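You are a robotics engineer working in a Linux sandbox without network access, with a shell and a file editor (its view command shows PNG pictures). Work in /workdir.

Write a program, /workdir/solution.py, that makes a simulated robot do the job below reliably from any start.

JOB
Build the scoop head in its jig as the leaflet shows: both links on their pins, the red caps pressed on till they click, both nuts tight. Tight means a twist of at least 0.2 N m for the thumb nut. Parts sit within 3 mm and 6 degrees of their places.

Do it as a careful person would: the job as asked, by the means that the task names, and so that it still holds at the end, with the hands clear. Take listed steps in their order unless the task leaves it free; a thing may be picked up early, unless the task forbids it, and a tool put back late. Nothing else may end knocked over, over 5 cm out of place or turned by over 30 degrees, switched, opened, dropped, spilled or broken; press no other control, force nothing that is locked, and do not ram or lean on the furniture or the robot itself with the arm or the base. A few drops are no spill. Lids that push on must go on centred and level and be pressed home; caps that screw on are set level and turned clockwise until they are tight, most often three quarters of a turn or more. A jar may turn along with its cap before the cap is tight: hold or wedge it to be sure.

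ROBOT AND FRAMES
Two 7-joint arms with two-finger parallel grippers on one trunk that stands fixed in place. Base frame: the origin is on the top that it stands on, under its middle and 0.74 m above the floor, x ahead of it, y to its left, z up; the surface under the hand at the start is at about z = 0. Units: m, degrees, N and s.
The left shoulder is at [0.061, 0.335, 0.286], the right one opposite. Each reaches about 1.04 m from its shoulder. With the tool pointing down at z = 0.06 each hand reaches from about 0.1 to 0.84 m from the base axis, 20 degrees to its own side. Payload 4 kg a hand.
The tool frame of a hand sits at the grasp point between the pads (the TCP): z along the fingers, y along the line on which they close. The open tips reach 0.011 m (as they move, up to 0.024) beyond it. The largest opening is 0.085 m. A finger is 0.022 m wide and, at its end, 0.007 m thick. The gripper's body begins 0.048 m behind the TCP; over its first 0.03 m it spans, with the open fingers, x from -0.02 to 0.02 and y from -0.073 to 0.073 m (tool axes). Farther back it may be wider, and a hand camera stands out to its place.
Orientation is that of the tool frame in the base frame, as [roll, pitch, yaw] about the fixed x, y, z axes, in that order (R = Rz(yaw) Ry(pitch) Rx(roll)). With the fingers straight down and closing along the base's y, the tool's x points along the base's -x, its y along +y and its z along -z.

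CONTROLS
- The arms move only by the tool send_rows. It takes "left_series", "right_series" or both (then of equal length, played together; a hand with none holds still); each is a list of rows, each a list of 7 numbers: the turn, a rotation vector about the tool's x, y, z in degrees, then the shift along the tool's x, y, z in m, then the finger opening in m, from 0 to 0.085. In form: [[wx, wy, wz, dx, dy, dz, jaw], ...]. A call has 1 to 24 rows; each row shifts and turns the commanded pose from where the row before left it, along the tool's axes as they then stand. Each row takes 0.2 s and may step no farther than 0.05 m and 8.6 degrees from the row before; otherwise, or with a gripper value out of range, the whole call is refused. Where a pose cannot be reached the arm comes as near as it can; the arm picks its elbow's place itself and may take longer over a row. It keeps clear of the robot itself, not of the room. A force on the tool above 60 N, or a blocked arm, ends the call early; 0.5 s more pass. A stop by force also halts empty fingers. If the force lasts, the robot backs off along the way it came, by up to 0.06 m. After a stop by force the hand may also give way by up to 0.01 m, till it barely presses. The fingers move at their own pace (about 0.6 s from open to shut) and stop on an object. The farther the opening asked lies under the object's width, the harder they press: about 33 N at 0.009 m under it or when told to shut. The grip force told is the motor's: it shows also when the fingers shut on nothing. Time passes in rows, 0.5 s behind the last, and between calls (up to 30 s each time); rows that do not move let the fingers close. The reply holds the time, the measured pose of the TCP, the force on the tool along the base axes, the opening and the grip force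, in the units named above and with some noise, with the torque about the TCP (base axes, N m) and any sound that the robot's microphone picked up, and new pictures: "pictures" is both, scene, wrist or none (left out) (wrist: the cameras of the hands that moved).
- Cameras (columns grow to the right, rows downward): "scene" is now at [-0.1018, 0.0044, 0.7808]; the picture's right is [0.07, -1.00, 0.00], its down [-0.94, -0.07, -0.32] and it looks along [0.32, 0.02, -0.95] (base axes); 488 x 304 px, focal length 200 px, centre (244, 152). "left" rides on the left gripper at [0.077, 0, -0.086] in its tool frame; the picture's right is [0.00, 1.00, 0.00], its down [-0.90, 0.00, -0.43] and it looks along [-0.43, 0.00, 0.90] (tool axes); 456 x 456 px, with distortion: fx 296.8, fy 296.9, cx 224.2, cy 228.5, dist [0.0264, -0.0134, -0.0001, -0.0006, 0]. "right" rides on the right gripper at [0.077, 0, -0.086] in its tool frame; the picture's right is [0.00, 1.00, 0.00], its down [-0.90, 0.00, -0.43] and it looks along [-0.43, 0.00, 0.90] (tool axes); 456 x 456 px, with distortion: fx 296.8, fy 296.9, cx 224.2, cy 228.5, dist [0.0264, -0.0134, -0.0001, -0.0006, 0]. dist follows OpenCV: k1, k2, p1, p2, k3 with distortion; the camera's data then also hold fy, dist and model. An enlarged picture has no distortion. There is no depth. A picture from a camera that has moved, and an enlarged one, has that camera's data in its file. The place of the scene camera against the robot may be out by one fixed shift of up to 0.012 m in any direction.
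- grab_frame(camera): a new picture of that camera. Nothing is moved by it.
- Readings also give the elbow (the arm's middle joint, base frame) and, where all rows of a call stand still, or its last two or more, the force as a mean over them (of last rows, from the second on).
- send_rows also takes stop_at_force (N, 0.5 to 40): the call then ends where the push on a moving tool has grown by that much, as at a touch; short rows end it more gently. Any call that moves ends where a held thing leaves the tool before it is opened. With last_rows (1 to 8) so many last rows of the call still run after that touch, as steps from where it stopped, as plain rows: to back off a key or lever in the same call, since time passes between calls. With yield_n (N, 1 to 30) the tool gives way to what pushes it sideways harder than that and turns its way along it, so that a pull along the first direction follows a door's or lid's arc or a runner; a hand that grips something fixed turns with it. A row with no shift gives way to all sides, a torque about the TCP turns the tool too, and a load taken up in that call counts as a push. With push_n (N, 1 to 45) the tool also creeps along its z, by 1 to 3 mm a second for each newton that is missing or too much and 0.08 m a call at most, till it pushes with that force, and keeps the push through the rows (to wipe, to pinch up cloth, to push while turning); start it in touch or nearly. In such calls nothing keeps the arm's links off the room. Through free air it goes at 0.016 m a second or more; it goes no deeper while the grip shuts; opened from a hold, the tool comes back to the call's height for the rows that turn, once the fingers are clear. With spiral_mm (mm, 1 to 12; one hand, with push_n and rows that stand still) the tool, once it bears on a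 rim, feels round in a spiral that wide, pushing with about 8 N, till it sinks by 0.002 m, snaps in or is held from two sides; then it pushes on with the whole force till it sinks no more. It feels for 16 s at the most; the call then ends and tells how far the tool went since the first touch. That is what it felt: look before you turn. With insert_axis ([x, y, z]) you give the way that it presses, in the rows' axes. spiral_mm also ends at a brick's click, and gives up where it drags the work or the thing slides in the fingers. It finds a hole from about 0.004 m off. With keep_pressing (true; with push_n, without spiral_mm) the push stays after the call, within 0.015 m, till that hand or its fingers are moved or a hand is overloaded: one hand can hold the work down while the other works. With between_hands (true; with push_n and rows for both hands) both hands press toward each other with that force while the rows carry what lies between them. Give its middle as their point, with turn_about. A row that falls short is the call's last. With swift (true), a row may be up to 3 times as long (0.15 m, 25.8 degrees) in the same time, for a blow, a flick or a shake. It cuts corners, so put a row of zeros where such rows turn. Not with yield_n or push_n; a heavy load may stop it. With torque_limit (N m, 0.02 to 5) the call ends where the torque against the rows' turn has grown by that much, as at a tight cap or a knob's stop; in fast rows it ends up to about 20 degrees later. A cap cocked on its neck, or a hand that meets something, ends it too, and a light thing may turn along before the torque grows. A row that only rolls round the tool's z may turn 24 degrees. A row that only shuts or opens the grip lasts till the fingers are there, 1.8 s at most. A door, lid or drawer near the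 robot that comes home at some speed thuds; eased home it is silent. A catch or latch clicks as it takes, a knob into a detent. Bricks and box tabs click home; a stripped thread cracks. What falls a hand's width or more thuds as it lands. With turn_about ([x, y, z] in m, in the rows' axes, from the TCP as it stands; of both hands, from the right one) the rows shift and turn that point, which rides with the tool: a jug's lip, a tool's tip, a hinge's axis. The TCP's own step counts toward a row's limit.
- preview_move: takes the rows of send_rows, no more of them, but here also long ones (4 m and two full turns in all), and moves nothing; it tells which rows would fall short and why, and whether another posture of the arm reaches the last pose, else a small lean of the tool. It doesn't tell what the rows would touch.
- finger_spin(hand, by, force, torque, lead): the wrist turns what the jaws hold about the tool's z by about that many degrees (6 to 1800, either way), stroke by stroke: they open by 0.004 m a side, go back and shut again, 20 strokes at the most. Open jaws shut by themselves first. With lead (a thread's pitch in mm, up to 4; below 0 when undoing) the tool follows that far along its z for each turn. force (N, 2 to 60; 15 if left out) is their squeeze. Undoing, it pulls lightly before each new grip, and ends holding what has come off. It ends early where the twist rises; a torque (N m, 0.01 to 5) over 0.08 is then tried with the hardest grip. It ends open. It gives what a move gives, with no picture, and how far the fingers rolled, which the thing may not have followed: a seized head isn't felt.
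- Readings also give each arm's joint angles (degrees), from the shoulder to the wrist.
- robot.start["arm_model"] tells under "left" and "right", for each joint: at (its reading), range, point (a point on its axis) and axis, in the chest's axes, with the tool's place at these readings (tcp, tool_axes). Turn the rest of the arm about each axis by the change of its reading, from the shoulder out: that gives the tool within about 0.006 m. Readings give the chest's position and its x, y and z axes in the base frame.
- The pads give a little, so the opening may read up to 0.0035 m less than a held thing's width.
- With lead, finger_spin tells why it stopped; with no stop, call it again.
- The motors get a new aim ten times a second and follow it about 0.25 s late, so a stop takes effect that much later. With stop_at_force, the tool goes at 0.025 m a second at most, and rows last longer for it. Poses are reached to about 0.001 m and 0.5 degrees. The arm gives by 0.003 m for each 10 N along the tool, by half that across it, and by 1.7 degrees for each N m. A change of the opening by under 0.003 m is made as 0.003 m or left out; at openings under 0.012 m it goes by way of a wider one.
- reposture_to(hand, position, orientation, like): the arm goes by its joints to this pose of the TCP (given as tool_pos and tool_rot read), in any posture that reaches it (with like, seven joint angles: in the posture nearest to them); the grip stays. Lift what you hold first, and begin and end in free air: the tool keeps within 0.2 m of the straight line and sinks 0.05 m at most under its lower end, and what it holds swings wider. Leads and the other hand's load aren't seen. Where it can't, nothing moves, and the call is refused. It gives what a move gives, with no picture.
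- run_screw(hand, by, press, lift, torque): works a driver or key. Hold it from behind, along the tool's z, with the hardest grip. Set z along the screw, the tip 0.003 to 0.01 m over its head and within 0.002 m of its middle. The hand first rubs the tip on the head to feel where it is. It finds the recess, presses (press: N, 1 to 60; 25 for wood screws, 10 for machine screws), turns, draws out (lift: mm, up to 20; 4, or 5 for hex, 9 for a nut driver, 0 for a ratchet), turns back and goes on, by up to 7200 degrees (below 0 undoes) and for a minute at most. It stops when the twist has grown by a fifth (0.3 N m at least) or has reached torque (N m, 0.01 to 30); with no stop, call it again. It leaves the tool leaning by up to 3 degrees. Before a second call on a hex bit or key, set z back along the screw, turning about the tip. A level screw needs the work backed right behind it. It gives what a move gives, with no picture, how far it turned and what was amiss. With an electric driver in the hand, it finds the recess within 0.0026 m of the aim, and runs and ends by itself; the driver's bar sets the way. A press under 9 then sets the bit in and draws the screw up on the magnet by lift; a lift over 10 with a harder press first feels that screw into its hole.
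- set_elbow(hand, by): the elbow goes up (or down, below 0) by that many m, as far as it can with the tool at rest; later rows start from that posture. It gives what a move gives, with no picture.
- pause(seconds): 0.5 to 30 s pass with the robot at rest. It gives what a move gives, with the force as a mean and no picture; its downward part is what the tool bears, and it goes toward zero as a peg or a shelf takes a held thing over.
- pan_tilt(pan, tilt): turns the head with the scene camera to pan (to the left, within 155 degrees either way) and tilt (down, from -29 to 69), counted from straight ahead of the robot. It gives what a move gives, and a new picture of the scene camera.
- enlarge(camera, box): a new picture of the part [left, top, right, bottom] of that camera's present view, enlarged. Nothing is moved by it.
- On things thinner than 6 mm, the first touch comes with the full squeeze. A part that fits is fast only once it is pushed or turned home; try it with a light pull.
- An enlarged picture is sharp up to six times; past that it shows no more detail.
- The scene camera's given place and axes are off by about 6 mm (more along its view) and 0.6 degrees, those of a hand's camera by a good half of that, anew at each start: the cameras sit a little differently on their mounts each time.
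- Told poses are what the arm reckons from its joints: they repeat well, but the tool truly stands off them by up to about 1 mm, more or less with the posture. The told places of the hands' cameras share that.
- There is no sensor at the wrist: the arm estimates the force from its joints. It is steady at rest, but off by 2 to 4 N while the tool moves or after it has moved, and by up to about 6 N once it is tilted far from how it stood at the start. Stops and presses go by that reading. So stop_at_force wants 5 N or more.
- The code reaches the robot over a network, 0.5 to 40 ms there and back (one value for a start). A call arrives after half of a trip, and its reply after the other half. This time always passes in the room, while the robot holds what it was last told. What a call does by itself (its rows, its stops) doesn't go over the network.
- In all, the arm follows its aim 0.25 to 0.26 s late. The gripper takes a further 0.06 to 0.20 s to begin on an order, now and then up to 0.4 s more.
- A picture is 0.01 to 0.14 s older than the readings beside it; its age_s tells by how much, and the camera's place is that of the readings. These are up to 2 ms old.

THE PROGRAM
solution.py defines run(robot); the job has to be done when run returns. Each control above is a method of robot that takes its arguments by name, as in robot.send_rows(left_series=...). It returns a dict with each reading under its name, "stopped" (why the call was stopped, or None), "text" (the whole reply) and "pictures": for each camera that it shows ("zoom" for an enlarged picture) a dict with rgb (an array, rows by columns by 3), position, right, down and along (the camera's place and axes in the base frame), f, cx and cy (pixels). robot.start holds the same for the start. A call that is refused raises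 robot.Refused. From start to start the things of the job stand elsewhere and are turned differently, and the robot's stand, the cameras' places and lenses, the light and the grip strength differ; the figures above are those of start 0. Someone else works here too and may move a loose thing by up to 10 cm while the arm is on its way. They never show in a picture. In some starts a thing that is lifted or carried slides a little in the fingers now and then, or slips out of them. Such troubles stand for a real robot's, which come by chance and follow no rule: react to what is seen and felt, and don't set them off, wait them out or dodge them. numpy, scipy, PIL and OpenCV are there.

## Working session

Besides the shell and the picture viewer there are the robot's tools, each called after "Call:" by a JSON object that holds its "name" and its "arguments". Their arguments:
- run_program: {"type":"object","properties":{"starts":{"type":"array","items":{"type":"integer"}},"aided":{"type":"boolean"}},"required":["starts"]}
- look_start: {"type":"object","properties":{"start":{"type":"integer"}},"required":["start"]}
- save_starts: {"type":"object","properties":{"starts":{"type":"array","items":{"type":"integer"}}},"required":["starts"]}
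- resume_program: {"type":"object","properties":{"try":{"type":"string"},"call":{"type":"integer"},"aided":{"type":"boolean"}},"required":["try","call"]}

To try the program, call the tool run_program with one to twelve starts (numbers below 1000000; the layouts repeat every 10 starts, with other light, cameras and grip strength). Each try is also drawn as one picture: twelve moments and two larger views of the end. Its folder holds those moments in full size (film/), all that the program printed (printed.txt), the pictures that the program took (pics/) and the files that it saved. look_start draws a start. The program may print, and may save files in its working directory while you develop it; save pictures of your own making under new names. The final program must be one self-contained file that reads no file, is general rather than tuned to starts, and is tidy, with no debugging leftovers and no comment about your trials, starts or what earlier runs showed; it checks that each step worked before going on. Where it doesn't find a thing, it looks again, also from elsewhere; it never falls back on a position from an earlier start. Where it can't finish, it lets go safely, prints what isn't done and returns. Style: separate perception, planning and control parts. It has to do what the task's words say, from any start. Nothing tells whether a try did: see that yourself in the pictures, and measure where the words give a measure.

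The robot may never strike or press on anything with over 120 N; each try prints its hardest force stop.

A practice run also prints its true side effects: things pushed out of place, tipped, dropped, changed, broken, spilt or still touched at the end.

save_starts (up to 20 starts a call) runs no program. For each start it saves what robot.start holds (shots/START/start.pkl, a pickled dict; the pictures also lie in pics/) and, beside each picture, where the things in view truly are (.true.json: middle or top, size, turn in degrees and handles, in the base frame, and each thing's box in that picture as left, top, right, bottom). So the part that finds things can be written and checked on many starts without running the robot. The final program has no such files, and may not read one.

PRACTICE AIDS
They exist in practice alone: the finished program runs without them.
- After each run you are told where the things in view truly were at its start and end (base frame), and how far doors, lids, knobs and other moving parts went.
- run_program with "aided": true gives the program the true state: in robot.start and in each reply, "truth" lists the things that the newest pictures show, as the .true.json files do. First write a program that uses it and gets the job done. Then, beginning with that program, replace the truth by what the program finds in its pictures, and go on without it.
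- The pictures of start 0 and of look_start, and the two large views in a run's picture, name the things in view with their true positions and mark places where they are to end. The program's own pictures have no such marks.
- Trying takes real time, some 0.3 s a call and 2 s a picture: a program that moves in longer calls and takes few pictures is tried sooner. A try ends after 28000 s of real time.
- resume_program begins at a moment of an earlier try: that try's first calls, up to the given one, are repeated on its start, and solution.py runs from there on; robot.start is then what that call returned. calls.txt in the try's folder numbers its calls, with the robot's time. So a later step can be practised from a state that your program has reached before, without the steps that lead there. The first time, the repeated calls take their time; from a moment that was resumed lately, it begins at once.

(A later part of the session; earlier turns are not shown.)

View /workdir/pics/a.png

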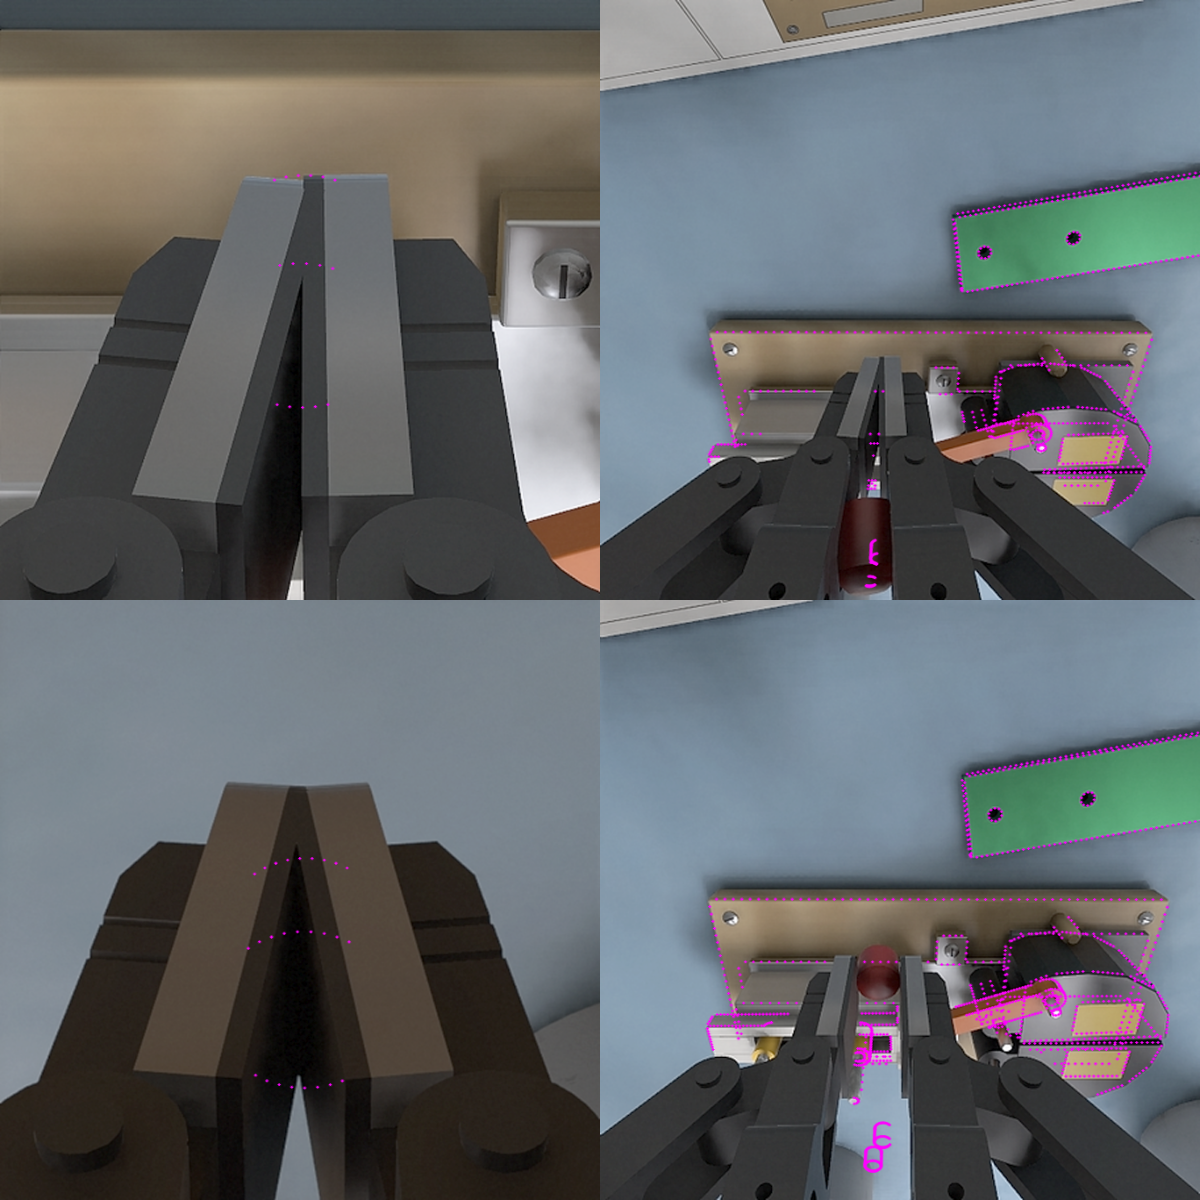

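```bash
cd /workdir; wc -l src/*.py; cat src/60_control.py
```

```text
   194 src/10_geometry.py
   430 src/20_models.py
   764 src/30_perception.py
    85 src/40_kinematics.py
   528 src/50_planning.py
   260 src/60_control.py
   583 src/70_job.py
  2844 total
# =============================================================================
# Control
# =============================================================================

class Trouble(Exception):
    """Something went wrong that another try may put right."""


class GiveUp(Exception):
    """The job cannot be finished."""


def camera_pose(picture):
    pose = shift(*1000 * np.asarray(picture["position"]))
    u, _, vt = np.linalg.svd(np.array([picture["right"], picture["down"], picture["along"]]).T)
    pose[:3, :3] = u @ vt
    return pose


class Hand:
    """One arm with its gripper and its camera."""

    AIM_STEP, AIM_TURN = 1.09, 0.5      # the arm takes its aims in steps of this size

    def __init__(self, rig, name):
        self.rig, self.name = rig, name
        start = rig.robot.start
        foot, shoulder = 1000 * (np.array(start["arm_model"][name]["point"][:2]) + start["chest position"])
        self.model = ArmModel(name, (*foot[:2], shoulder[2]))
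        self.read(start)
        picture = start["pictures"][name]
        self.told_mount = self.mount = inv(self.tool) @ camera_pose(picture)
        self.lens = picture["f"], np.array([picture["cx"], picture["cy"]]), len(picture["rgb"])
        self.table_colour = None
        self.opening = WIDEST_OPENING
        self.held = None        # a Thing with its pose in the tool frame
        self.hold = None        # the way in which it was taken
        self.calibrated = False
        self.waiting = False    # whether it stands out of the other's way

    def read(self, reply):
        value = lambda key: np.array(reply[f"{self.name}_{key}"], float)
        self.tool = shift(*1000 * value("tool_pos"))
        self.tool[:3, :3] = Rotation.from_euler("xyz", value("tool_rot"), degrees=True).as_matrix()
        self.joints, self.elbow = value("joint angles"), 1000 * value("elbow")
        self.force, self.torque, self.width = value("force"), value("torque"), 1000 * float(value("width"))

    @property
    def outline(self):
        """The hand and its load as balls in the tool frame."""
        balls = hand_balls(min(self.width, WIDEST_OPENING))
        return np.r_[balls, carry_balls(self.held.pose, self.held.shape.balls)] if self.held else balls

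    @property
    def envelope(self):
        """The outline, with the fingers also where they are about to go."""
        return self.outline if self.held else np.r_[self.outline, finger_balls(self.opening)]

    @property
    def load(self):
        return Thing(self.held.shape, self.tool @ self.held.pose)

    @property
    def body(self):
        return np.r_[self.model.column, self.model.body(self.tool, self.outline, self.elbow)]

    # ---- moving ----

    def send(self, steps, **options):
        """Plays steps (shift, turn) in the tool's axes. Returns the reply to the last call."""
        rows = [[*map(float, step[3:]), *(float(mm) / 1000 for mm in step[:3]), self.opening / 1000]
                for step in steps]
        for first in range(0, len(rows), 24):
            reply = self.rig.call("send_rows", **{f"{self.name}_series": rows[first:first + 24]}, **options)
            if reply["stopped"]:
                break
        return reply

    def follow(self, poses, **options):
        return self.send([to_step(inv(a) @ b) for a, b in zip([self.tool] + poses, poses)], **options)

    def line(self, goal, stride=25.0, **options):
        step = to_step(inv(self.tool) @ goal)
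        count = math.ceil(max(np.linalg.norm(step[:3]), 5.5 * np.linalg.norm(step[3:]), 0.01) / stride)
        return self.follow([self.tool @ from_step(step * (i + 1) / count) for i in range(count)], **options)

    def via(self, poses, stride):
        """Goes in straight lines through some poses."""
        for pose in poses:
            if abs(self.error_to(pose)).max() > 1.5:
                self.line(pose, stride)

    def error_to(self, goal):
        """The shift and the turn, about the base's axes, that are left to the goal."""
        return np.r_[goal[:3, 3] - self.tool[:3, 3], to_step(goal @ inv(self.tool))[3:]]

    def align(self, goal):
        """Comes as close to a pose nearby as the arm's steps allow."""
        self.line(goal, 10)
        steps = np.repeat([self.AIM_STEP, self.AIM_TURN], 3)
        for _ in range(3):
            error = self.error_to(goal)
            error = np.round(error / steps) * steps * (abs(error) > 0.6 * steps)
            if not error.any():
                break
            self.line(shift(*self.tool[:3, 3] + error[:3]) @ from_step([0, 0, 0, *error[3:]])
                      @ shift(*-self.tool[:3, 3]) @ self.tool)

    def lower(self, by, force, stride=5.0):
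        """Goes straight down until it meets that force. Returns whether it did."""
        return bool(self.line(raised(self.tool, -by), stride, stop_at_force=force)["stopped"])

    def feel(self, way, force):
        """Slides along a short way, given in the base frame, while pushing lightly down."""
        step = np.r_[way @ self.tool[:3, :3] / 2, 0, 0, 0]
        return self.send([step, step], push_n=force)

    def rise(self, level=SAFE_LEVEL, gently=0.0):
        if gently:
            self.line(raised(self.tool, gently), 4)
        goal = lifted(self.tool, self.outline, level)
        if goal[2, 3] > self.tool[2, 3] + 1:
            self.line(goal, 20)

    def set_opening(self, opening):
        self.opening = float(np.clip(opening, 0, WIDEST_OPENING))
        return self.send([np.zeros(6)])

    def take(self, shape, hold, grasp):
        """Shuts the fingers on a part; `grasp` is where the tool would stand for exactly that hold."""
        opening = self.opening
        self.set_opening(0)
        if abs(self.width - hold.width + 1) > 3:
            self.set_opening(opening)
            raise Trouble(f"the fingers did not get the {shape.name}")
        x, _, z = (inv(self.tool) @ grasp)[:3, 3]
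        self.held, self.hold = Thing(shape, shift(x, 0, z) @ inv(hold.pose)), hold

    def release(self, play):
        """Opens the fingers that much wider than the part."""
        self.set_opening(self.hold.width + play)
        self.held = None

    def spin(self, torque):
        """Turns a nut clockwise for a while and lets go. Returns the twist that it met, or 0."""
        reply = self.rig.call("finger_spin", hand=self.name, by=1800, force=15, torque=torque, lead=NUT_PITCH)
        self.held, self.opening = None, self.width
        reason = reply["stopped"] or ""
        slipping = re.search(r"about ([\d.]+) N m", reason)
        return torque if "rose to the torque" in reason else float(slipping[1]) if slipping else 0.0

    def tidy_posture(self, room):
        """Brings the elbow back on top, which the plans count on, if there is room for that."""
        posture = self.model.posture(self.tool)
        if posture is None or (math.dist(self.elbow, self.model.frames(posture)[0]) < 75 and not (
                (abs(self.joints) > 135) & (abs(self.joints) > abs(posture) + 8))[::2].any()):
            return True
        hand = self.outline
        least = min(0.0, room.clearance(self.tool, hand, self.elbow) - 3)
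        for joints in np.linspace(self.joints, posture, 9)[1:-1]:
            elbow, tool = self.model.frames(joints)
            if room.clearance(tool, hand, elbow) < least or room.low_clearance(tool, hand) < 10:
                return False
        try:
            self.rig.call("reposture_to", hand=self.name, position=(self.tool[:3, 3] / 1000).tolist(),
                          orientation=Rotation.from_matrix(self.tool[:3, :3]).as_euler("xyz", degrees=True).tolist(),
                          like=posture.tolist())
        except Trouble:
            return False
        return True

    def fly(self, route, room):
        """Follows a route through the air and checks that it got there."""
        self.waiting = False
        for leg in route:
            for part in np.array_split(np.arange(len(leg)), math.ceil(len(leg) / 14)):
                goal = leg[part[-1]]
                reply = self.follow([leg[i] for i in part])
                self.check_load()
                error = self.error_to(goal)
                if reply["stopped"] or np.linalg.norm(error[:3]) > 8 or np.linalg.norm(error[3:]) > 3:
                    raise Trouble(f"the {self.name} arm fell short on its way")
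                self.tidy_posture(room)

    def check_load(self):
        if self.held and self.width < 1.5:
            self.rig.dropped.append(self.load)
            self.held = None
            raise Trouble(f"the {self.rig.dropped[-1].shape.name} slipped out")
        if self.held and abs(self.width - self.hold.width + 1) > 4:
            self.hold = replace(self.hold, width=self.width + 1)
            raise Trouble(f"the {self.held.shape.name} shifted in the fingers")

    # ---- looking ----

    def picture(self, target=None, half_size=0.0):
        """A view of that much round a target, or of all that the camera sees."""
        self.rig.settle()
        focal, centre, size = self.lens
        half, middle = size // 2, np.array([size // 2] * 2)
        if target is not None:
            seen = carry(inv(self.tool @ self.mount), target)
            half = int(np.clip(focal * half_size / seen[2], size / 12, size / 2))
            middle = np.clip(centre + focal * seen[:2] / seen[2], half, size - half).astype(int)
        box = [int(edge) for edge in (*middle - half, *middle + half)]
        picture = self.rig.robot.enlarge(camera=self.name, box=box)["pictures"]["zoom"]
        self.tool[:3, :3] = (camera_pose(picture) @ inv(self.told_mount))[:3, :3]
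        if target is None:
            self.table_colour = table_colour(picture["rgb"])
        opening = self.hold.width + 0.5 if self.held else min(self.width, WIDEST_OPENING)
        own = carry_balls(self.tool, hand_balls(opening) + (0, 0, 0, 1))
        others = np.r_[MAST, self.model.column, self.rig.other(self).body] + (0, 0, 0, 3)
        return View(picture["rgb"], self.tool @ self.mount, picture["f"],
                    (picture["cx"] - 0.5, picture["cy"] - 0.5), self.table_colour, np.r_[own, others])


class Rig:
    """The robot: its two hands and its head camera."""

    def __init__(self, robot):
        self.robot = robot
        self.hands = [Hand(self, "left"), Hand(self, "right")]
        self.sounds = []
        self.dropped = []       # the parts that slipped out, each where that was noticed
        self.head_offset = np.zeros(3)
        self.at_rest = True

    def other(self, hand):
        return self.hands[hand is self.hands[0]]

    def call(self, control, **arguments):
        try:
            reply = getattr(self.robot, control)(**arguments)
        except self.robot.Refused as refusal:
            raise Trouble(f"{control} was refused: {refusal}") from refusal
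        for hand in self.hands:
            hand.read(reply)
        self.at_rest = control == "pause"
        self.sounds += [line for line in reply["text"].splitlines() if line.startswith("heard")]
        return reply

    def settle(self):
        """Lets the arms come to rest, since a picture is older than the readings beside it."""
        if not self.at_rest:
            self.call("pause", seconds=0.5)

    def heard_click(self):
        return any("snap" in sound or "click" in sound for sound in self.sounds)

    def overview(self):
        """The head camera's view, put together from enlarged tiles."""
        height, width = self.robot.start["pictures"]["scene"]["rgb"].shape[:2]
        w, h = width // 4, height // 4
        tiles = [[self.robot.enlarge(camera="scene", box=[w * i, h * j, w * i + w, h * j + h])["pictures"]["zoom"]
                  for i in range(4)] for j in range(4)]
        rgb = np.vstack([np.hstack([tile["rgb"] for tile in row]) for row in tiles])
        first = tiles[0][0]
        balls = np.concatenate([MAST] + [hand.body for hand in self.hands]) + (0, 0, 0, 8)
        return View(rgb, shift(*self.head_offset) @ camera_pose(first), first["f"],
                    (first["cx"] - 0.5, first["cy"] - 0.5), table_colour(rgb), balls)
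```

```bash
cd /workdir; cat src/70_job.py
```

```text
# =============================================================================
# The job
# =============================================================================

@dataclass
class Step:
    """One part of the leaflet's order. Poses and heights are in the jig's frame."""
    name: str
    shape: Shape
    seat: object                # gives the part's pose from the parts fitted so far
    entry: float                # the top of what it goes over
    finish: object              # what brings it home and lets go, once it is over its pins
    short: tuple = (0, 0, 0)    # where it is lowered to, counted from its seat
    rests: bool = True          # whether it bears on something there


TIGHT, TIGHTENING = 0.3, 0.4    # N m, with a margin for the wrist's reckoning
FEELING_PATH = np.r_[[(0, 1.3), (0, 0), (0, -1.4), (1.3, 0), (-1.3, 0)], circle(0, 0, 2.5, 6)[:, ::-1],
                     circle(0, 0, 3.6, 8)[:, ::-1]]


def jaw_pin(fitted, side):
    return carry(fitted[JAWS[side].name].pose, (JAW_PIN[0], side * JAW_PIN[1], 0))[:2]


def link_seat(fitted, side):
    """Between the slider's pin and the jaw's; it meets the jaw's first, and so stays within that one's play."""
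    front, back = jaw_pin(fitted, side), carry(fitted["slider"].pose, (0, side * SLIDER_PIN_Y, 0))[:2]
    along = (front - back) / math.dist(front, back)
    half = np.clip(math.dist(front, back), LINK_SPAN - 1.2, LINK_SPAN + 1.2) / 2
    return flat(*front - along * half, LINK_LEVEL, math.degrees(math.atan2(along[1], along[0])))


def leaflet_steps():
    sides, studs = {"left": 1, "right": -1}.items(), dict(zip(("front", "back"), STUD_XS)).items()
    pin_top = PLATE_TOP + JAW_PIN_TOP
    return [
        Step("left jaw", JAWS[1], lambda _: flat(0, PIVOT_Y, PLATE_TOP, 0.6), PIVOT_TOP, Job.let_go),
        Step("right jaw", JAWS[-1], lambda _: flat(0, -PIVOT_Y, PLATE_TOP, -0.6), PIVOT_TOP, Job.press_down,
             (0, 0, 7.5), rests=False),
        *(Step(f"{name} bush", BUSH, lambda _, x=x: shift(x, 0, BLOCK_TOP), STUD_TOP, Job.let_go)
          for name, x in studs),
        Step("slider", SLIDER, lambda _: shift(SLIDER_X, 0, BLOCK_TOP), STUD_TOP, Job.push_forward, (-4, 0, 0)),
        *(Step(f"{name} link", LINK, lambda fitted, s=side: link_seat(fitted, s), pin_top, Job.let_go)
          for name, side in sides),
        *(Step(f"{name} cap", CAP, lambda fitted, s=side: shift(*jaw_pin(fitted, s), CAP_LEVEL), pin_top,
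               Job.snap_on, (0, 0, 1)) for name, side in sides),
        Step("cover", COVER, lambda _: shift(z=COVER_LEVEL), STUD_TOP, Job.let_go),
        *(Step(f"{name} nut", NUT, lambda _, x=x: shift(x, 0, NUT_LEVEL), STUD_TOP, Job.screw_down, (0, 0, 5.2))
          for name, x in studs)]


class Worker:
    """Moves the hands about the table, looks for things and carries them."""

    def __init__(self, robot):
        self.rig = Rig(robot)
        view = self.rig.overview()
        self.scene = Scene(view)
        self.scene.update(view)
        self.margin = WIDE_MARGIN

    # ---- getting about ----

    def room(self, hand, leave_out=(), as_if_alone=False):
        other = self.rig.other(hand)
        return Room(hand.model, self.scene, other.model.column if as_if_alone else other.body, self.margin, leave_out)

    def route(self, hand, goal, as_if_alone=False, thorough=True):
        room = self.room(hand, as_if_alone=as_if_alone)
        return find_route(room, hand.tool, goal, hand.envelope, bool(hand.held), thorough)

    def go_over(self, hand, pose, also=np.empty((0, 4))):
        """Takes a hand through the air to a pose, or as near above it as is safe.

        The other arm makes way if it has to, also for the way down and for a line of sight, given as balls.
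        """
        other, goal = self.rig.other(hand), lifted(pose, hand.envelope)
        if hand.model.posture(pose) is None or hand.model.posture(goal) is None:
            raise Trouble(f"the {hand.name} arm does not reach that far")
        outline = bulk(hand.envelope)
        needed = np.r_[hand.model.body(pose, outline), hand.model.body(goal, outline), also]
        in_the_way = ball_gap(needed, other.body[len(other.model.column):]) < 10
        hand.tidy_posture(self.room(hand))
        route = None if in_the_way else self.route(hand, goal, thorough=False)
        if route is None and (route := self.route(hand, goal, as_if_alone=True)) is not None:
            sweep = np.concatenate([needed] + [hand.model.body(stop, outline) for leg in route for stop in leg[::-2]])
            if not self.make_way(other, sweep):
                route = self.route(hand, goal) if not in_the_way or self.make_way(other, needed) else None
        if route is None:
            raise Trouble(f"no way was found for the {hand.name} arm")
        hand.fly(route, self.room(hand))

    def make_way(self, hand, sweep):
        """Takes an arm out of the way of some balls. Returns whether it could."""
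        hand.tidy_posture(self.room(hand))
        poses = waiting_poses(self.room(hand), hand.tool, hand.envelope, sweep,
                              (self.scene.jig or self.scene.table).pose)
        for thorough, pose in itertools.product((False, True), poses[:5]):
            route = self.route(hand, pose, thorough=thorough)
            if route is not None:
                hand.fly(route, self.room(hand))
                hand.waiting = True
                return True
        return False

    # ---- looking ----

    def look(self, hand, thing, attitude, distance=225.0, screens=Solids(), earlier=()):
        """A wide view of a thing from about that attitude, past some screens and unlike the earlier views."""
        points = carry(thing.pose, thing.shape.marks[::5])
        candidates = look_attitudes(attitude, points, screens, [thing.centre - view.eye for view in earlier])
        for as_if_alone, choice in ((False, candidates[:10]), (True, candidates), (False, candidates[10:])):
            room = self.room(hand, as_if_alone=as_if_alone)
            for pose in itertools.islice(viewpoints(room, hand.mount, hand.outline, points, distance, choice), 3):
                with suppress(Trouble):
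                    self.go_over(hand, pose, beads((pose @ hand.mount)[:3, 3], thing.centre, 20))
                    return hand.picture()
        raise Trouble(f"the {hand.name} hand found no place from which to see the {thing.shape.name}")

    def calibrate(self, hand):
        """Learns how the hand's camera sits, from several views of the jig."""
        if hand.calibrated:
            return
        scene, sightings = self.scene, []
        points = carry(scene.jig.pose, at_height(rectangle(-130, 70, -40, 40), 20))
        poses = list(viewpoints(self.room(hand, as_if_alone=True), hand.mount, hand_balls(WIDEST_OPENING), points, 270,
                                attitudes(30, (0, 20, 35)), 10))
        hand.opening = WIDEST_OPENING
        for pose in sorted(spread_out(poses, 4), key=lambda pose: hand.model.to_polar(pose)[5]):
            with suppress(Trouble):
                self.go_over(hand, pose, beads((pose @ hand.mount)[:3, 3], scene.jig.centre, 40))
                fit = scene.sight_jig(hand.picture(), [fit.pose for _, fit in sightings[-1:]])
                if fit.support > 0.6:
                    sightings.append((hand.tool.copy(), fit))
        result = calibrate(hand.mount, sightings) if len(sightings) > 1 else None
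        if result is None:
            scene.jig = scene.jig if sightings else None
            raise Trouble(f"the {hand.name} camera did not find the jig")
        before = scene.jig.centre
        hand.mount, scene.jig.pose = result
        hand.calibrated = True
        if not self.rig.head_offset.any():
            self.rig.head_offset = (scene.jig.centre - before) * (1, 1, 0)
            scene.correct(self.rig.head_offset)

    def examine(self, hand, part):
        """Finds out from three sides whether this is a part, and how it lies. Returns the views."""
        scene, views, guess = self.scene, [], part.pose
        for _ in range(5):
            scene.update(self.look(hand, part, hand.tool, screens=solids_of(scene.assembly()), earlier=views))
            views = views[-2:] + [hand.picture(part.centre, part.shape.radius + 25)]
            support = scene.measure_fallen(views, part, guess)
            if support < 0.45:
                break
            if len(views) == 3 and support > 0.7:
                scene.confirm(part)
                return views
        scene.dismiss(part)
        raise Trouble(f"the {part.shape.name} is not where it seemed to be")

    def survey(self, view, shape):
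        """Takes in a view. If a part of this kind is astray, examines whatever may be it."""
        scene = self.scene
        scene.update(view)
        if shape not in scene.astray:
            return
        for part in [part for part in scene.of_kind(shape) if not part.sure] + scene.suspects(view, shape):
            for hand in sorted(self.rig.hands, key=lambda hand: math.dist(hand.model.shoulder, part.centre)):
                if not scene.knows(shape) and not scene.settled(part):
                    with suppress(Trouble):
                        self.calibrate(hand)
                        self.examine(hand, part)
            if not part.sure and not scene.knows(shape) and not scene.settled(part):
                scene.dismiss(part)

    def look_over(self, shape):
        """Looks at the parts of the table that do not count as seen, until this kind is found."""
        scene = self.scene
        bare_ground = scene.backdrop() + scene.assembly()[:shape not in scene.astray]
        scene.seen |= solids_of(bare_ground).distance(scene.cells + (0, 0, 5)) < 10
        while not scene.knows(shape) and not scene.seen.all():
            cells = np.flatnonzero(~scene.seen)
            spots = scene.spots()[cells]
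            options = [(hand, *search_view(self.room(hand, as_if_alone=True), hand.mount, hand.outline, spots))
                       for hand in self.rig.hands]
            hand, pose, seen = max(options, key=lambda option: option[2].sum())
            if seen.sum() < 3:
                break
            scene.seen[cells[seen]] = True
            with suppress(Trouble):
                self.go_over(hand, pose, beads((pose @ hand.mount)[:3, 3], spots[seen].mean(0), 50))
                self.survey(hand.picture(), shape)

    def search(self, shape):
        """Finds things of this kind: where none has looked yet, where the table is not bare, and at last anywhere."""
        scene = self.scene
        while self.rig.dropped:
            scene.lose(self.rig.dropped.pop())
        for attempt in range(4):
            if scene.knows(shape):
                break
            if attempt > 1:
                scene.decoys.clear()
                scene.astray |= {shape} - {JIG}
            if attempt or shape in scene.astray:
                self.survey(self.rig.overview(), shape)
            if attempt:
                scene.seen &= scene.bare & (attempt < 3)
            self.look_over(shape)
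        if not (scene.jig if shape is JIG else scene.of_kind(shape)):
            raise GiveUp(f"the {shape.name} is nowhere to be seen")

    def look_at_part(self, hand, plan):
        """Finds the plan's part again from close by. Returns it, and the views that show how it lies."""
        scene, part = self.scene, plan.part
        for _ in range(3):
            scene.update(self.look(hand, part, plan.grasp))
            before, part = part, scene.nearest(part.shape, part.centre, 150) or part
            if math.dist(part.centre, before.centre) < 50:
                break
        if part.sure or part.shape not in scene.astray:
            views = [hand.picture(part.centre, part.shape.radius + 14)]
            if scene.measure_loose(views, part, 0.85 if part.sure else 0.8):
                return part, views
        return part, self.examine(hand, part)

    def look_at_load(self, hand):
        """Measures how the part lies in the fingers. Returns the view, and whether it showed the part."""
        held = hand.held
        view = hand.picture(hand.load.centre, held.shape.radius + 14)
        fit = fit_held(view, held, hand.tool)
        shown = fit.support > 0.66
        if shown:
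            held.pose = inv(hand.tool) @ fit.pose
        return view, shown

    # ---- choosing ----

    def plans(self, parts, seat, favourite):
        """Hands with plans to get one of these parts to the seat, then to better places; the best first."""
        hands, shape = self.rig.hands, parts[0].shape
        hand_of = {hand.model: hand for hand in hands}

        def effort(plan):
            hand = hand_of[plan.arm]
            spins = [hand.model.to_polar(pose)[5] for pose in (hand.tool, plan.grasp, plan.delivery)]
            return (abs(np.diff(spins)).sum() / 20 + apart(plan.grasp, shift(*hand.model.shoulder)) / 60
                    + 8 * hand.waiting + 8 * (not hand.calibrated) - 30 * (hand is favourite) - plan.merit)

        rooms = {part: [self.room(hand, [part], True) for hand in hands] for part in parts}
        if seat is None:
            handy = [list(holds(shape, [shape.grip], [0]))] * len(hands)
        else:
            ways = [seatings(self.room(hand, parts, True), shape, self.scene.jig.pose @ seat) for hand in hands]
            handy = [sorted((hold for hold, _ in way), key=lambda hold: hold.cost) for way in ways]
            direct = [plan for part in parts for room, way in zip(rooms[part], ways)
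                      for plan in direct_plans(room, part, way)]
            for plan in sorted(direct, key=effort)[:4]:
                yield hand_of[plan.arm], plan
        for part in sorted(parts, key=lambda part: part.toppled):
            for plan in sorted(staging_plans(rooms[part], self.scene, part, handy), key=effort):
                yield hand_of[plan.arm], plan

    def choose(self, groups, seat, favourite=None):
        """The best plan that can be carried out for the first group of parts that has one.

        The margins are narrowed only if there is none. Parts that cannot be taken at all are sought afresh.
        """
        for parts, self.margin in itertools.product(filter(None, groups), (WIDE_MARGIN, NARROW_MARGIN)):
            for hand, plan in itertools.islice(self.plans(parts, seat, favourite), 16):
                if can_carry(self.room(hand, [plan.part], True), plan):
                    return hand, plan
        for part in itertools.chain(*groups):
            if part.sure:
                self.scene.dismiss(part)
            self.scene.astray.add(part.shape)
        raise Trouble(f"no way was found to take the {part.shape.name}")

    # ---- handling ----

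    def close_on(self, hand, plan, views):
        """From just above the part, looks at it once more, goes down and grips it."""
        scene, part, planned = self.scene, plan.part, plan.grasp
        view, least = hand.picture(part.centre, part.shape.radius + 12), 0.5 if part.sure else 0.6
        if not (scene.measure_loose([view], part, least) and scene.measure_loose([view] + views, part, least)
                and much_alike(plan.grasp, planned)):
            raise Trouble(f"the {part.shape.name} does not lie as it did")
        hand.align(plan.hover)
        if hand.lower(hand.tool[2, 3] - plan.grasp[2, 3], 8):
            raise Trouble(f"the fingers met something at the {part.shape.name}")
        hand.take(part.shape, plan.hold, plan.grasp)
        scene.loose.remove(part)

    def pick(self, hand, plan, views):
        grasp, hover, hand.opening = plan.grasp, plan.hover, plan.opening
        way_in = way_up(self.room(hand, [plan.part], True), hover, hand_balls(plan.opening))
        beside = way_in[0] if way_in else hover
        self.scene.misses.append(grasp)
        self.go_over(hand, beside, hand.model.body(grasp, bulk(hand.envelope)))
        hand.via([beside, hover], 20)
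        try:
            self.close_on(hand, plan, views)
        except Trouble:
            hand.via([hover, beside], 6)
            raise
        self.scene.misses.clear()
        hand.line(raised(hand.tool, 8), 4)
        hand.via(way_up(self.room(hand), hand.tool, hand.outline) or [], 15)
        hand.rise()
        hand.check_load()

    def hand_over(self, giver, plan):
        """Passes the held part to the other hand in the air, which can then put it down the right way up."""
        taker, shape = self.rig.other(giver), plan.part.shape
        self.go_over(giver, plan.delivery)
        self.look_at_load(giver)
        grasp, taker.opening = giver.load.pose @ plan.onward.pose, plan.onward.width + HANDOVER_PLAY
        route = self.route(taker, grasp @ STAND_OFF)
        if route is None:
            raise Trouble(f"the hands found no way to pass the {shape.name}")
        taker.fly(route, self.room(taker))
        giver.check_load()
        try:
            if taker.line(grasp, 10, stop_at_force=10)["stopped"]:
                raise Trouble(f"the fingers met something at the {shape.name}")
            taker.take(shape, plan.onward, grasp)
            giver.release(HANDOVER_PLAY)
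        finally:
            idle = giver if taker.held else taker
            idle.line(idle.tool @ STAND_OFF, 10)
        self.lay_aside(taker)
        if taker.held:
            raise Trouble(f"no place was found for the {shape.name}")

    def put_down(self, hand, pose):
        """Sets the held part on the table, after a look whether the place is still free."""
        held = hand.held
        self.go_over(hand, pose @ inv(held.pose))
        view = hand.picture()
        self.look_at_load(hand)
        view.blank_out(hand.load, 4)
        self.scene.update(view)
        goal = pose @ inv(held.pose)
        if self.room(hand).low_clearance(goal, hand.outline) < 3:
            raise Trouble(f"the place for the {held.shape.name} is taken")
        hand.line(raised(goal, 25), 20)
        if hand.lower(17, 8):
            raise Trouble(f"the {held.shape.name} met something on its way down")
        hand.lower(11, 6, 1.5)
        self.scene.loose.append(Thing(held.shape, pose, lean_of(pose) > 1 or held.shape in self.scene.astray))
        hand.release(8)
        hand.rise(gently=16)

    def lay_aside(self, hand):
        """Puts the held part down at some free place."""
        room, load = self.room(hand, as_if_alone=True), hand.load
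        goals = (goal for place in free_poses(self.scene, load, load.centre)
                 for ease, goal in placings(room, load.shape, place, hand.hold, 8, 4)[:1] if ease > 5)
        for goal in itertools.islice(goals, 0, 40, 8):
            with suppress(Trouble):
                self.put_down(hand, goal)
            if not hand.held:
                return
            hand.rise()

    def fetch(self, shape, seat):
        """Gets a part of this kind into a hand that can seat it. Returns the hand and its plan.

        A part that has fallen on the jig is taken first, and what lies on top of a part is moved before it.
        """
        scene = self.scene
        for _ in range(8):
            self.search(shape)
            parts = [part for part in scene.of_kind(shape) if not scene.riders(part)]
            parts, goal = (parts, seat) if parts else (scene.riders(scene.of_kind(shape)[0])[:1], None)
            hand, plan = self.choose([[part for part in parts if scene.on_jig(part) == fallen]
                                      for fallen in (True, False)], goal)
            self.calibrate(hand)
            part, views = self.look_at_part(hand, plan)
            if scene.riders(part):
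                continue
            taker, plan = self.choose([[part]], goal, hand)
            if taker is hand:
                self.pick(hand, plan, views)
                if plan.direct:
                    return hand, plan
                if plan.onward:
                    self.hand_over(hand, plan)
                else:
                    self.put_down(hand, plan.goal)
        raise Trouble(f"the {shape.name} could not be brought to the jig")


class Job(Worker):
    """The steps of the leaflet."""

    def __init__(self, robot):
        super().__init__(robot)
        self.last_hold = None       # the hand that put the last part in, and where it let go

    # ---- getting a part over its pins ----

    def landing(self, step, spin=0.0):
        """The pose in the jig that a part is lowered to; a round part may be turned as is handy."""
        return shift(*step.short) @ step.seat(self.scene.fitted) @ turn(2, 0 if step.shape.symmetry else spin)

    def aim(self, hand, step, spin):
        """Looks at the jig and the held part. Returns the tool's pose with the part lowered."""
        scene, held = self.scene, hand.held
        landing = self.landing(step, spin)
        aside = shift(y=14 * np.sign(landing[1, 3]) * (step.shape is LINK))
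        self.go_over(hand, scene.jig.pose @ landing @ aside @ inv(held.pose))
        wide = hand.picture()
        close, shown = self.look_at_load(hand)
        if not shown or abs(to_step(hand.hold.pose @ held.pose)[3:]).max() > 10:
            raise Trouble(f"the {held.shape.name} lies askew in the fingers")
        if not scene.measure_jig([wide, close], hand.load.solids):
            hand.calibrated = False
            raise Trouble("the jig is not where it was")
        if step.shape in (LINK, CAP):
            scene.measure_linkage([wide, close], hand.load.solids)
        return scene.jig.pose @ self.landing(step, spin) @ inv(held.pose)

    def slide_on(self, hand, step, goal):
        """Lowers the part over its pins, feeling for them where it catches. Returns whether it is down."""
        def height():
            return hand.tool[2, 3] - goal[2, 3]

        leeway = 2.0 if step.shape is COVER else 4.0    # the part may have tilted a little in the fingers
        hand.lower(height() + 3 * step.rests, 8, 3)
        for way in np.diff(FEELING_PATH, axis=0, prepend=0):
            before = height()
            if before < leeway:
                break
            hand.feel(self.scene.jig.pose[:3, :2] @ way, 6)
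            if 2 < height() < before - 1.5:
                hand.lower(height() + 3 * step.rests, 12, 3)
        hand.check_load()
        return height() < leeway

    def insert(self, hand, step, spin):
        for _ in range(3):
            goal = self.aim(hand, step, spin)
            hand.line(lifted(goal, hand.outline), 20)
            hand.align(raised(goal, step.entry - self.landing(step)[2, 3] + 3))
            if self.slide_on(hand, step, goal):
                return
            hand.rise(gently=6)
        raise Trouble(f"the {step.name} did not go on")

    # ---- bringing it home ----

    def press(self, hand, step, force):
        """Pushes on a part with the fingertips, one on each side of any pin. Returns its height above its seat."""
        opening = 0.0 if step.shape in (CAP, LINK) else 9.0
        hand.set_opening(opening)
        top = (self.scene.jig.pose @ step.seat(self.scene.fitted))[2, 3] + step.shape.grip.top + tip_reach(opening)
        hand.lower(hand.tool[2, 3] - top + 1 + force / 4, force, 3)
        return hand.tool[2, 3] - top

    def let_go(self, hand, step):
        hand.release(6)

    def push_forward(self, hand, step):
        """Moves the slider along its slots until it stops against the bushes."""
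        jig = self.scene.jig.pose
        hand.line(raised(hand.tool, 1))
        hand.line(jig @ shift(9) @ inv(jig) @ hand.tool, 1.5, stop_at_force=7)
        hand.release(6)

    def press_down(self, hand, step):
        """Lets go of a jaw that leaves the fingers no room, and pushes it the rest of the way."""
        hand.release(3)
        hand.line(raised(hand.tool, step.shape.grip.depth + 4), 5)
        self.press(hand, step, 10)

    def snap_on(self, hand, step):
        """Presses a cap until it is heard to click."""
        for _ in range(3):
            if not self.rig.heard_click():
                hand.lower(5, 12, 1.5)
        hand.release(6)

    def screw_down(self, hand, step):
        """Turns a nut down its stud until it is tight."""
        hand.line(raised(hand.tool, 1))
        if not any(hand.spin(TIGHTENING) >= TIGHT for _ in range(8)):
            raise GiveUp(f"the {step.name} did not get tight")

    def put_in(self, hand, step, spin):
        self.rig.sounds.clear()
        self.insert(hand, step, spin)
        self.last_hold = hand, hand.tool.copy()
        step.finish(self, hand, step)
        self.scene.fitted[step.name] = Thing(step.shape, step.seat(self.scene.fitted))
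        hand.rise(gently=16)

    # ---- checking it ----

    def seen_in_place(self, hand, step):
        scene = self.scene
        seat, attitude = step.seat(scene.fitted), hand.tool
        for side in (0, 50, -50):
            with suppress(Trouble):
                view = self.look(hand, Thing(step.shape, scene.jig.pose @ seat), turn(2, side) @ attitude, 170)
                scene.measure_jig([view])
                scene.measure_linkage([view])
                fit = scene.measure_fitted([view], step.name, firmness(1, 1, 1, 0.3, 0.3, 1))
                if fit.support > 0.55 and apart(fit.pose, seat) < 2.5 and abs(fit.pose[2, 3] - seat[2, 3]) < 2:
                    return True
        return False

    def check(self, step):
        """Makes sure by sight, or else by a push, that a part is home. If it is not, it counts as loose again."""
        scene, (hand, pose) = self.scene, self.last_hold
        if (step.shape is not CAP or self.rig.heard_click()) and self.seen_in_place(hand, step):
            return
        self.go_over(hand, pose)
        height = self.press(hand, step, 30 if step.shape is CAP else 12)
        hand.rise(gently=8)
        if abs(height) > 2:
            part = scene.fitted.pop(step.name)
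            stray = Thing(part.shape, raised(scene.jig.pose @ part.pose, max(height, 0)))
            scene.lose(stray)
            scene.loose.append(stray)
            raise Trouble(f"the {step.name} is not in its place")

    # ---- the whole job ----

    def do(self, step):
        self.search(JIG)
        if any(hand.held for hand in self.rig.hands):
            raise Trouble("a hand is not free")
        if step.name not in self.scene.fitted:
            hand, plan = self.fetch(step.shape, self.landing(step))
            self.put_in(hand, step, yaw_of(inv(self.scene.jig.pose) @ plan.goal))
        self.check(step)

    def recover(self):
        """Brings the hands up into free air, with nothing in them."""
        for hand in self.rig.hands:
            with suppress(Trouble):
                hand.rise(gently=8 * (lowest(hand.tool, hand.outline) < SAFE_LEVEL - 5))
                if hand.held:
                    self.lay_aside(hand)

    def stand_back(self):
        """Takes both arms away from the middle of the table, so that neither is in the other's way."""
        for hand in self.rig.hands:
            with suppress(Trouble):
                self.make_way(hand, beads((100, 0, 300), (600, 0, 300), 120))

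    def persist(self, step):
        """Tries a step until it has worked."""
        for attempt in range(10):
            try:
                self.margin = WIDE_MARGIN if attempt < 4 else NARROW_MARGIN
                return self.do(step)
            except Trouble as trouble:
                print(f"{step.name}: {trouble}")
                self.recover()
                if attempt % 3 == 2:
                    self.stand_back()
        raise GiveUp(f"the {step.name} could not be put in")

    def run(self):
        steps = leaflet_steps()
        try:
            while steps:
                self.persist(steps[0])
                steps.pop(0)
            print("The scoop head is built.")
        except Exception as reason:
            print(f"Stopped: {reason}. Not done: {', '.join(step.name for step in steps)}.")
            self.recover()
        for hand in self.rig.hands:
            with suppress(Trouble):
                hand.rise(180)


def run(robot):
    Job(robot).run()
```

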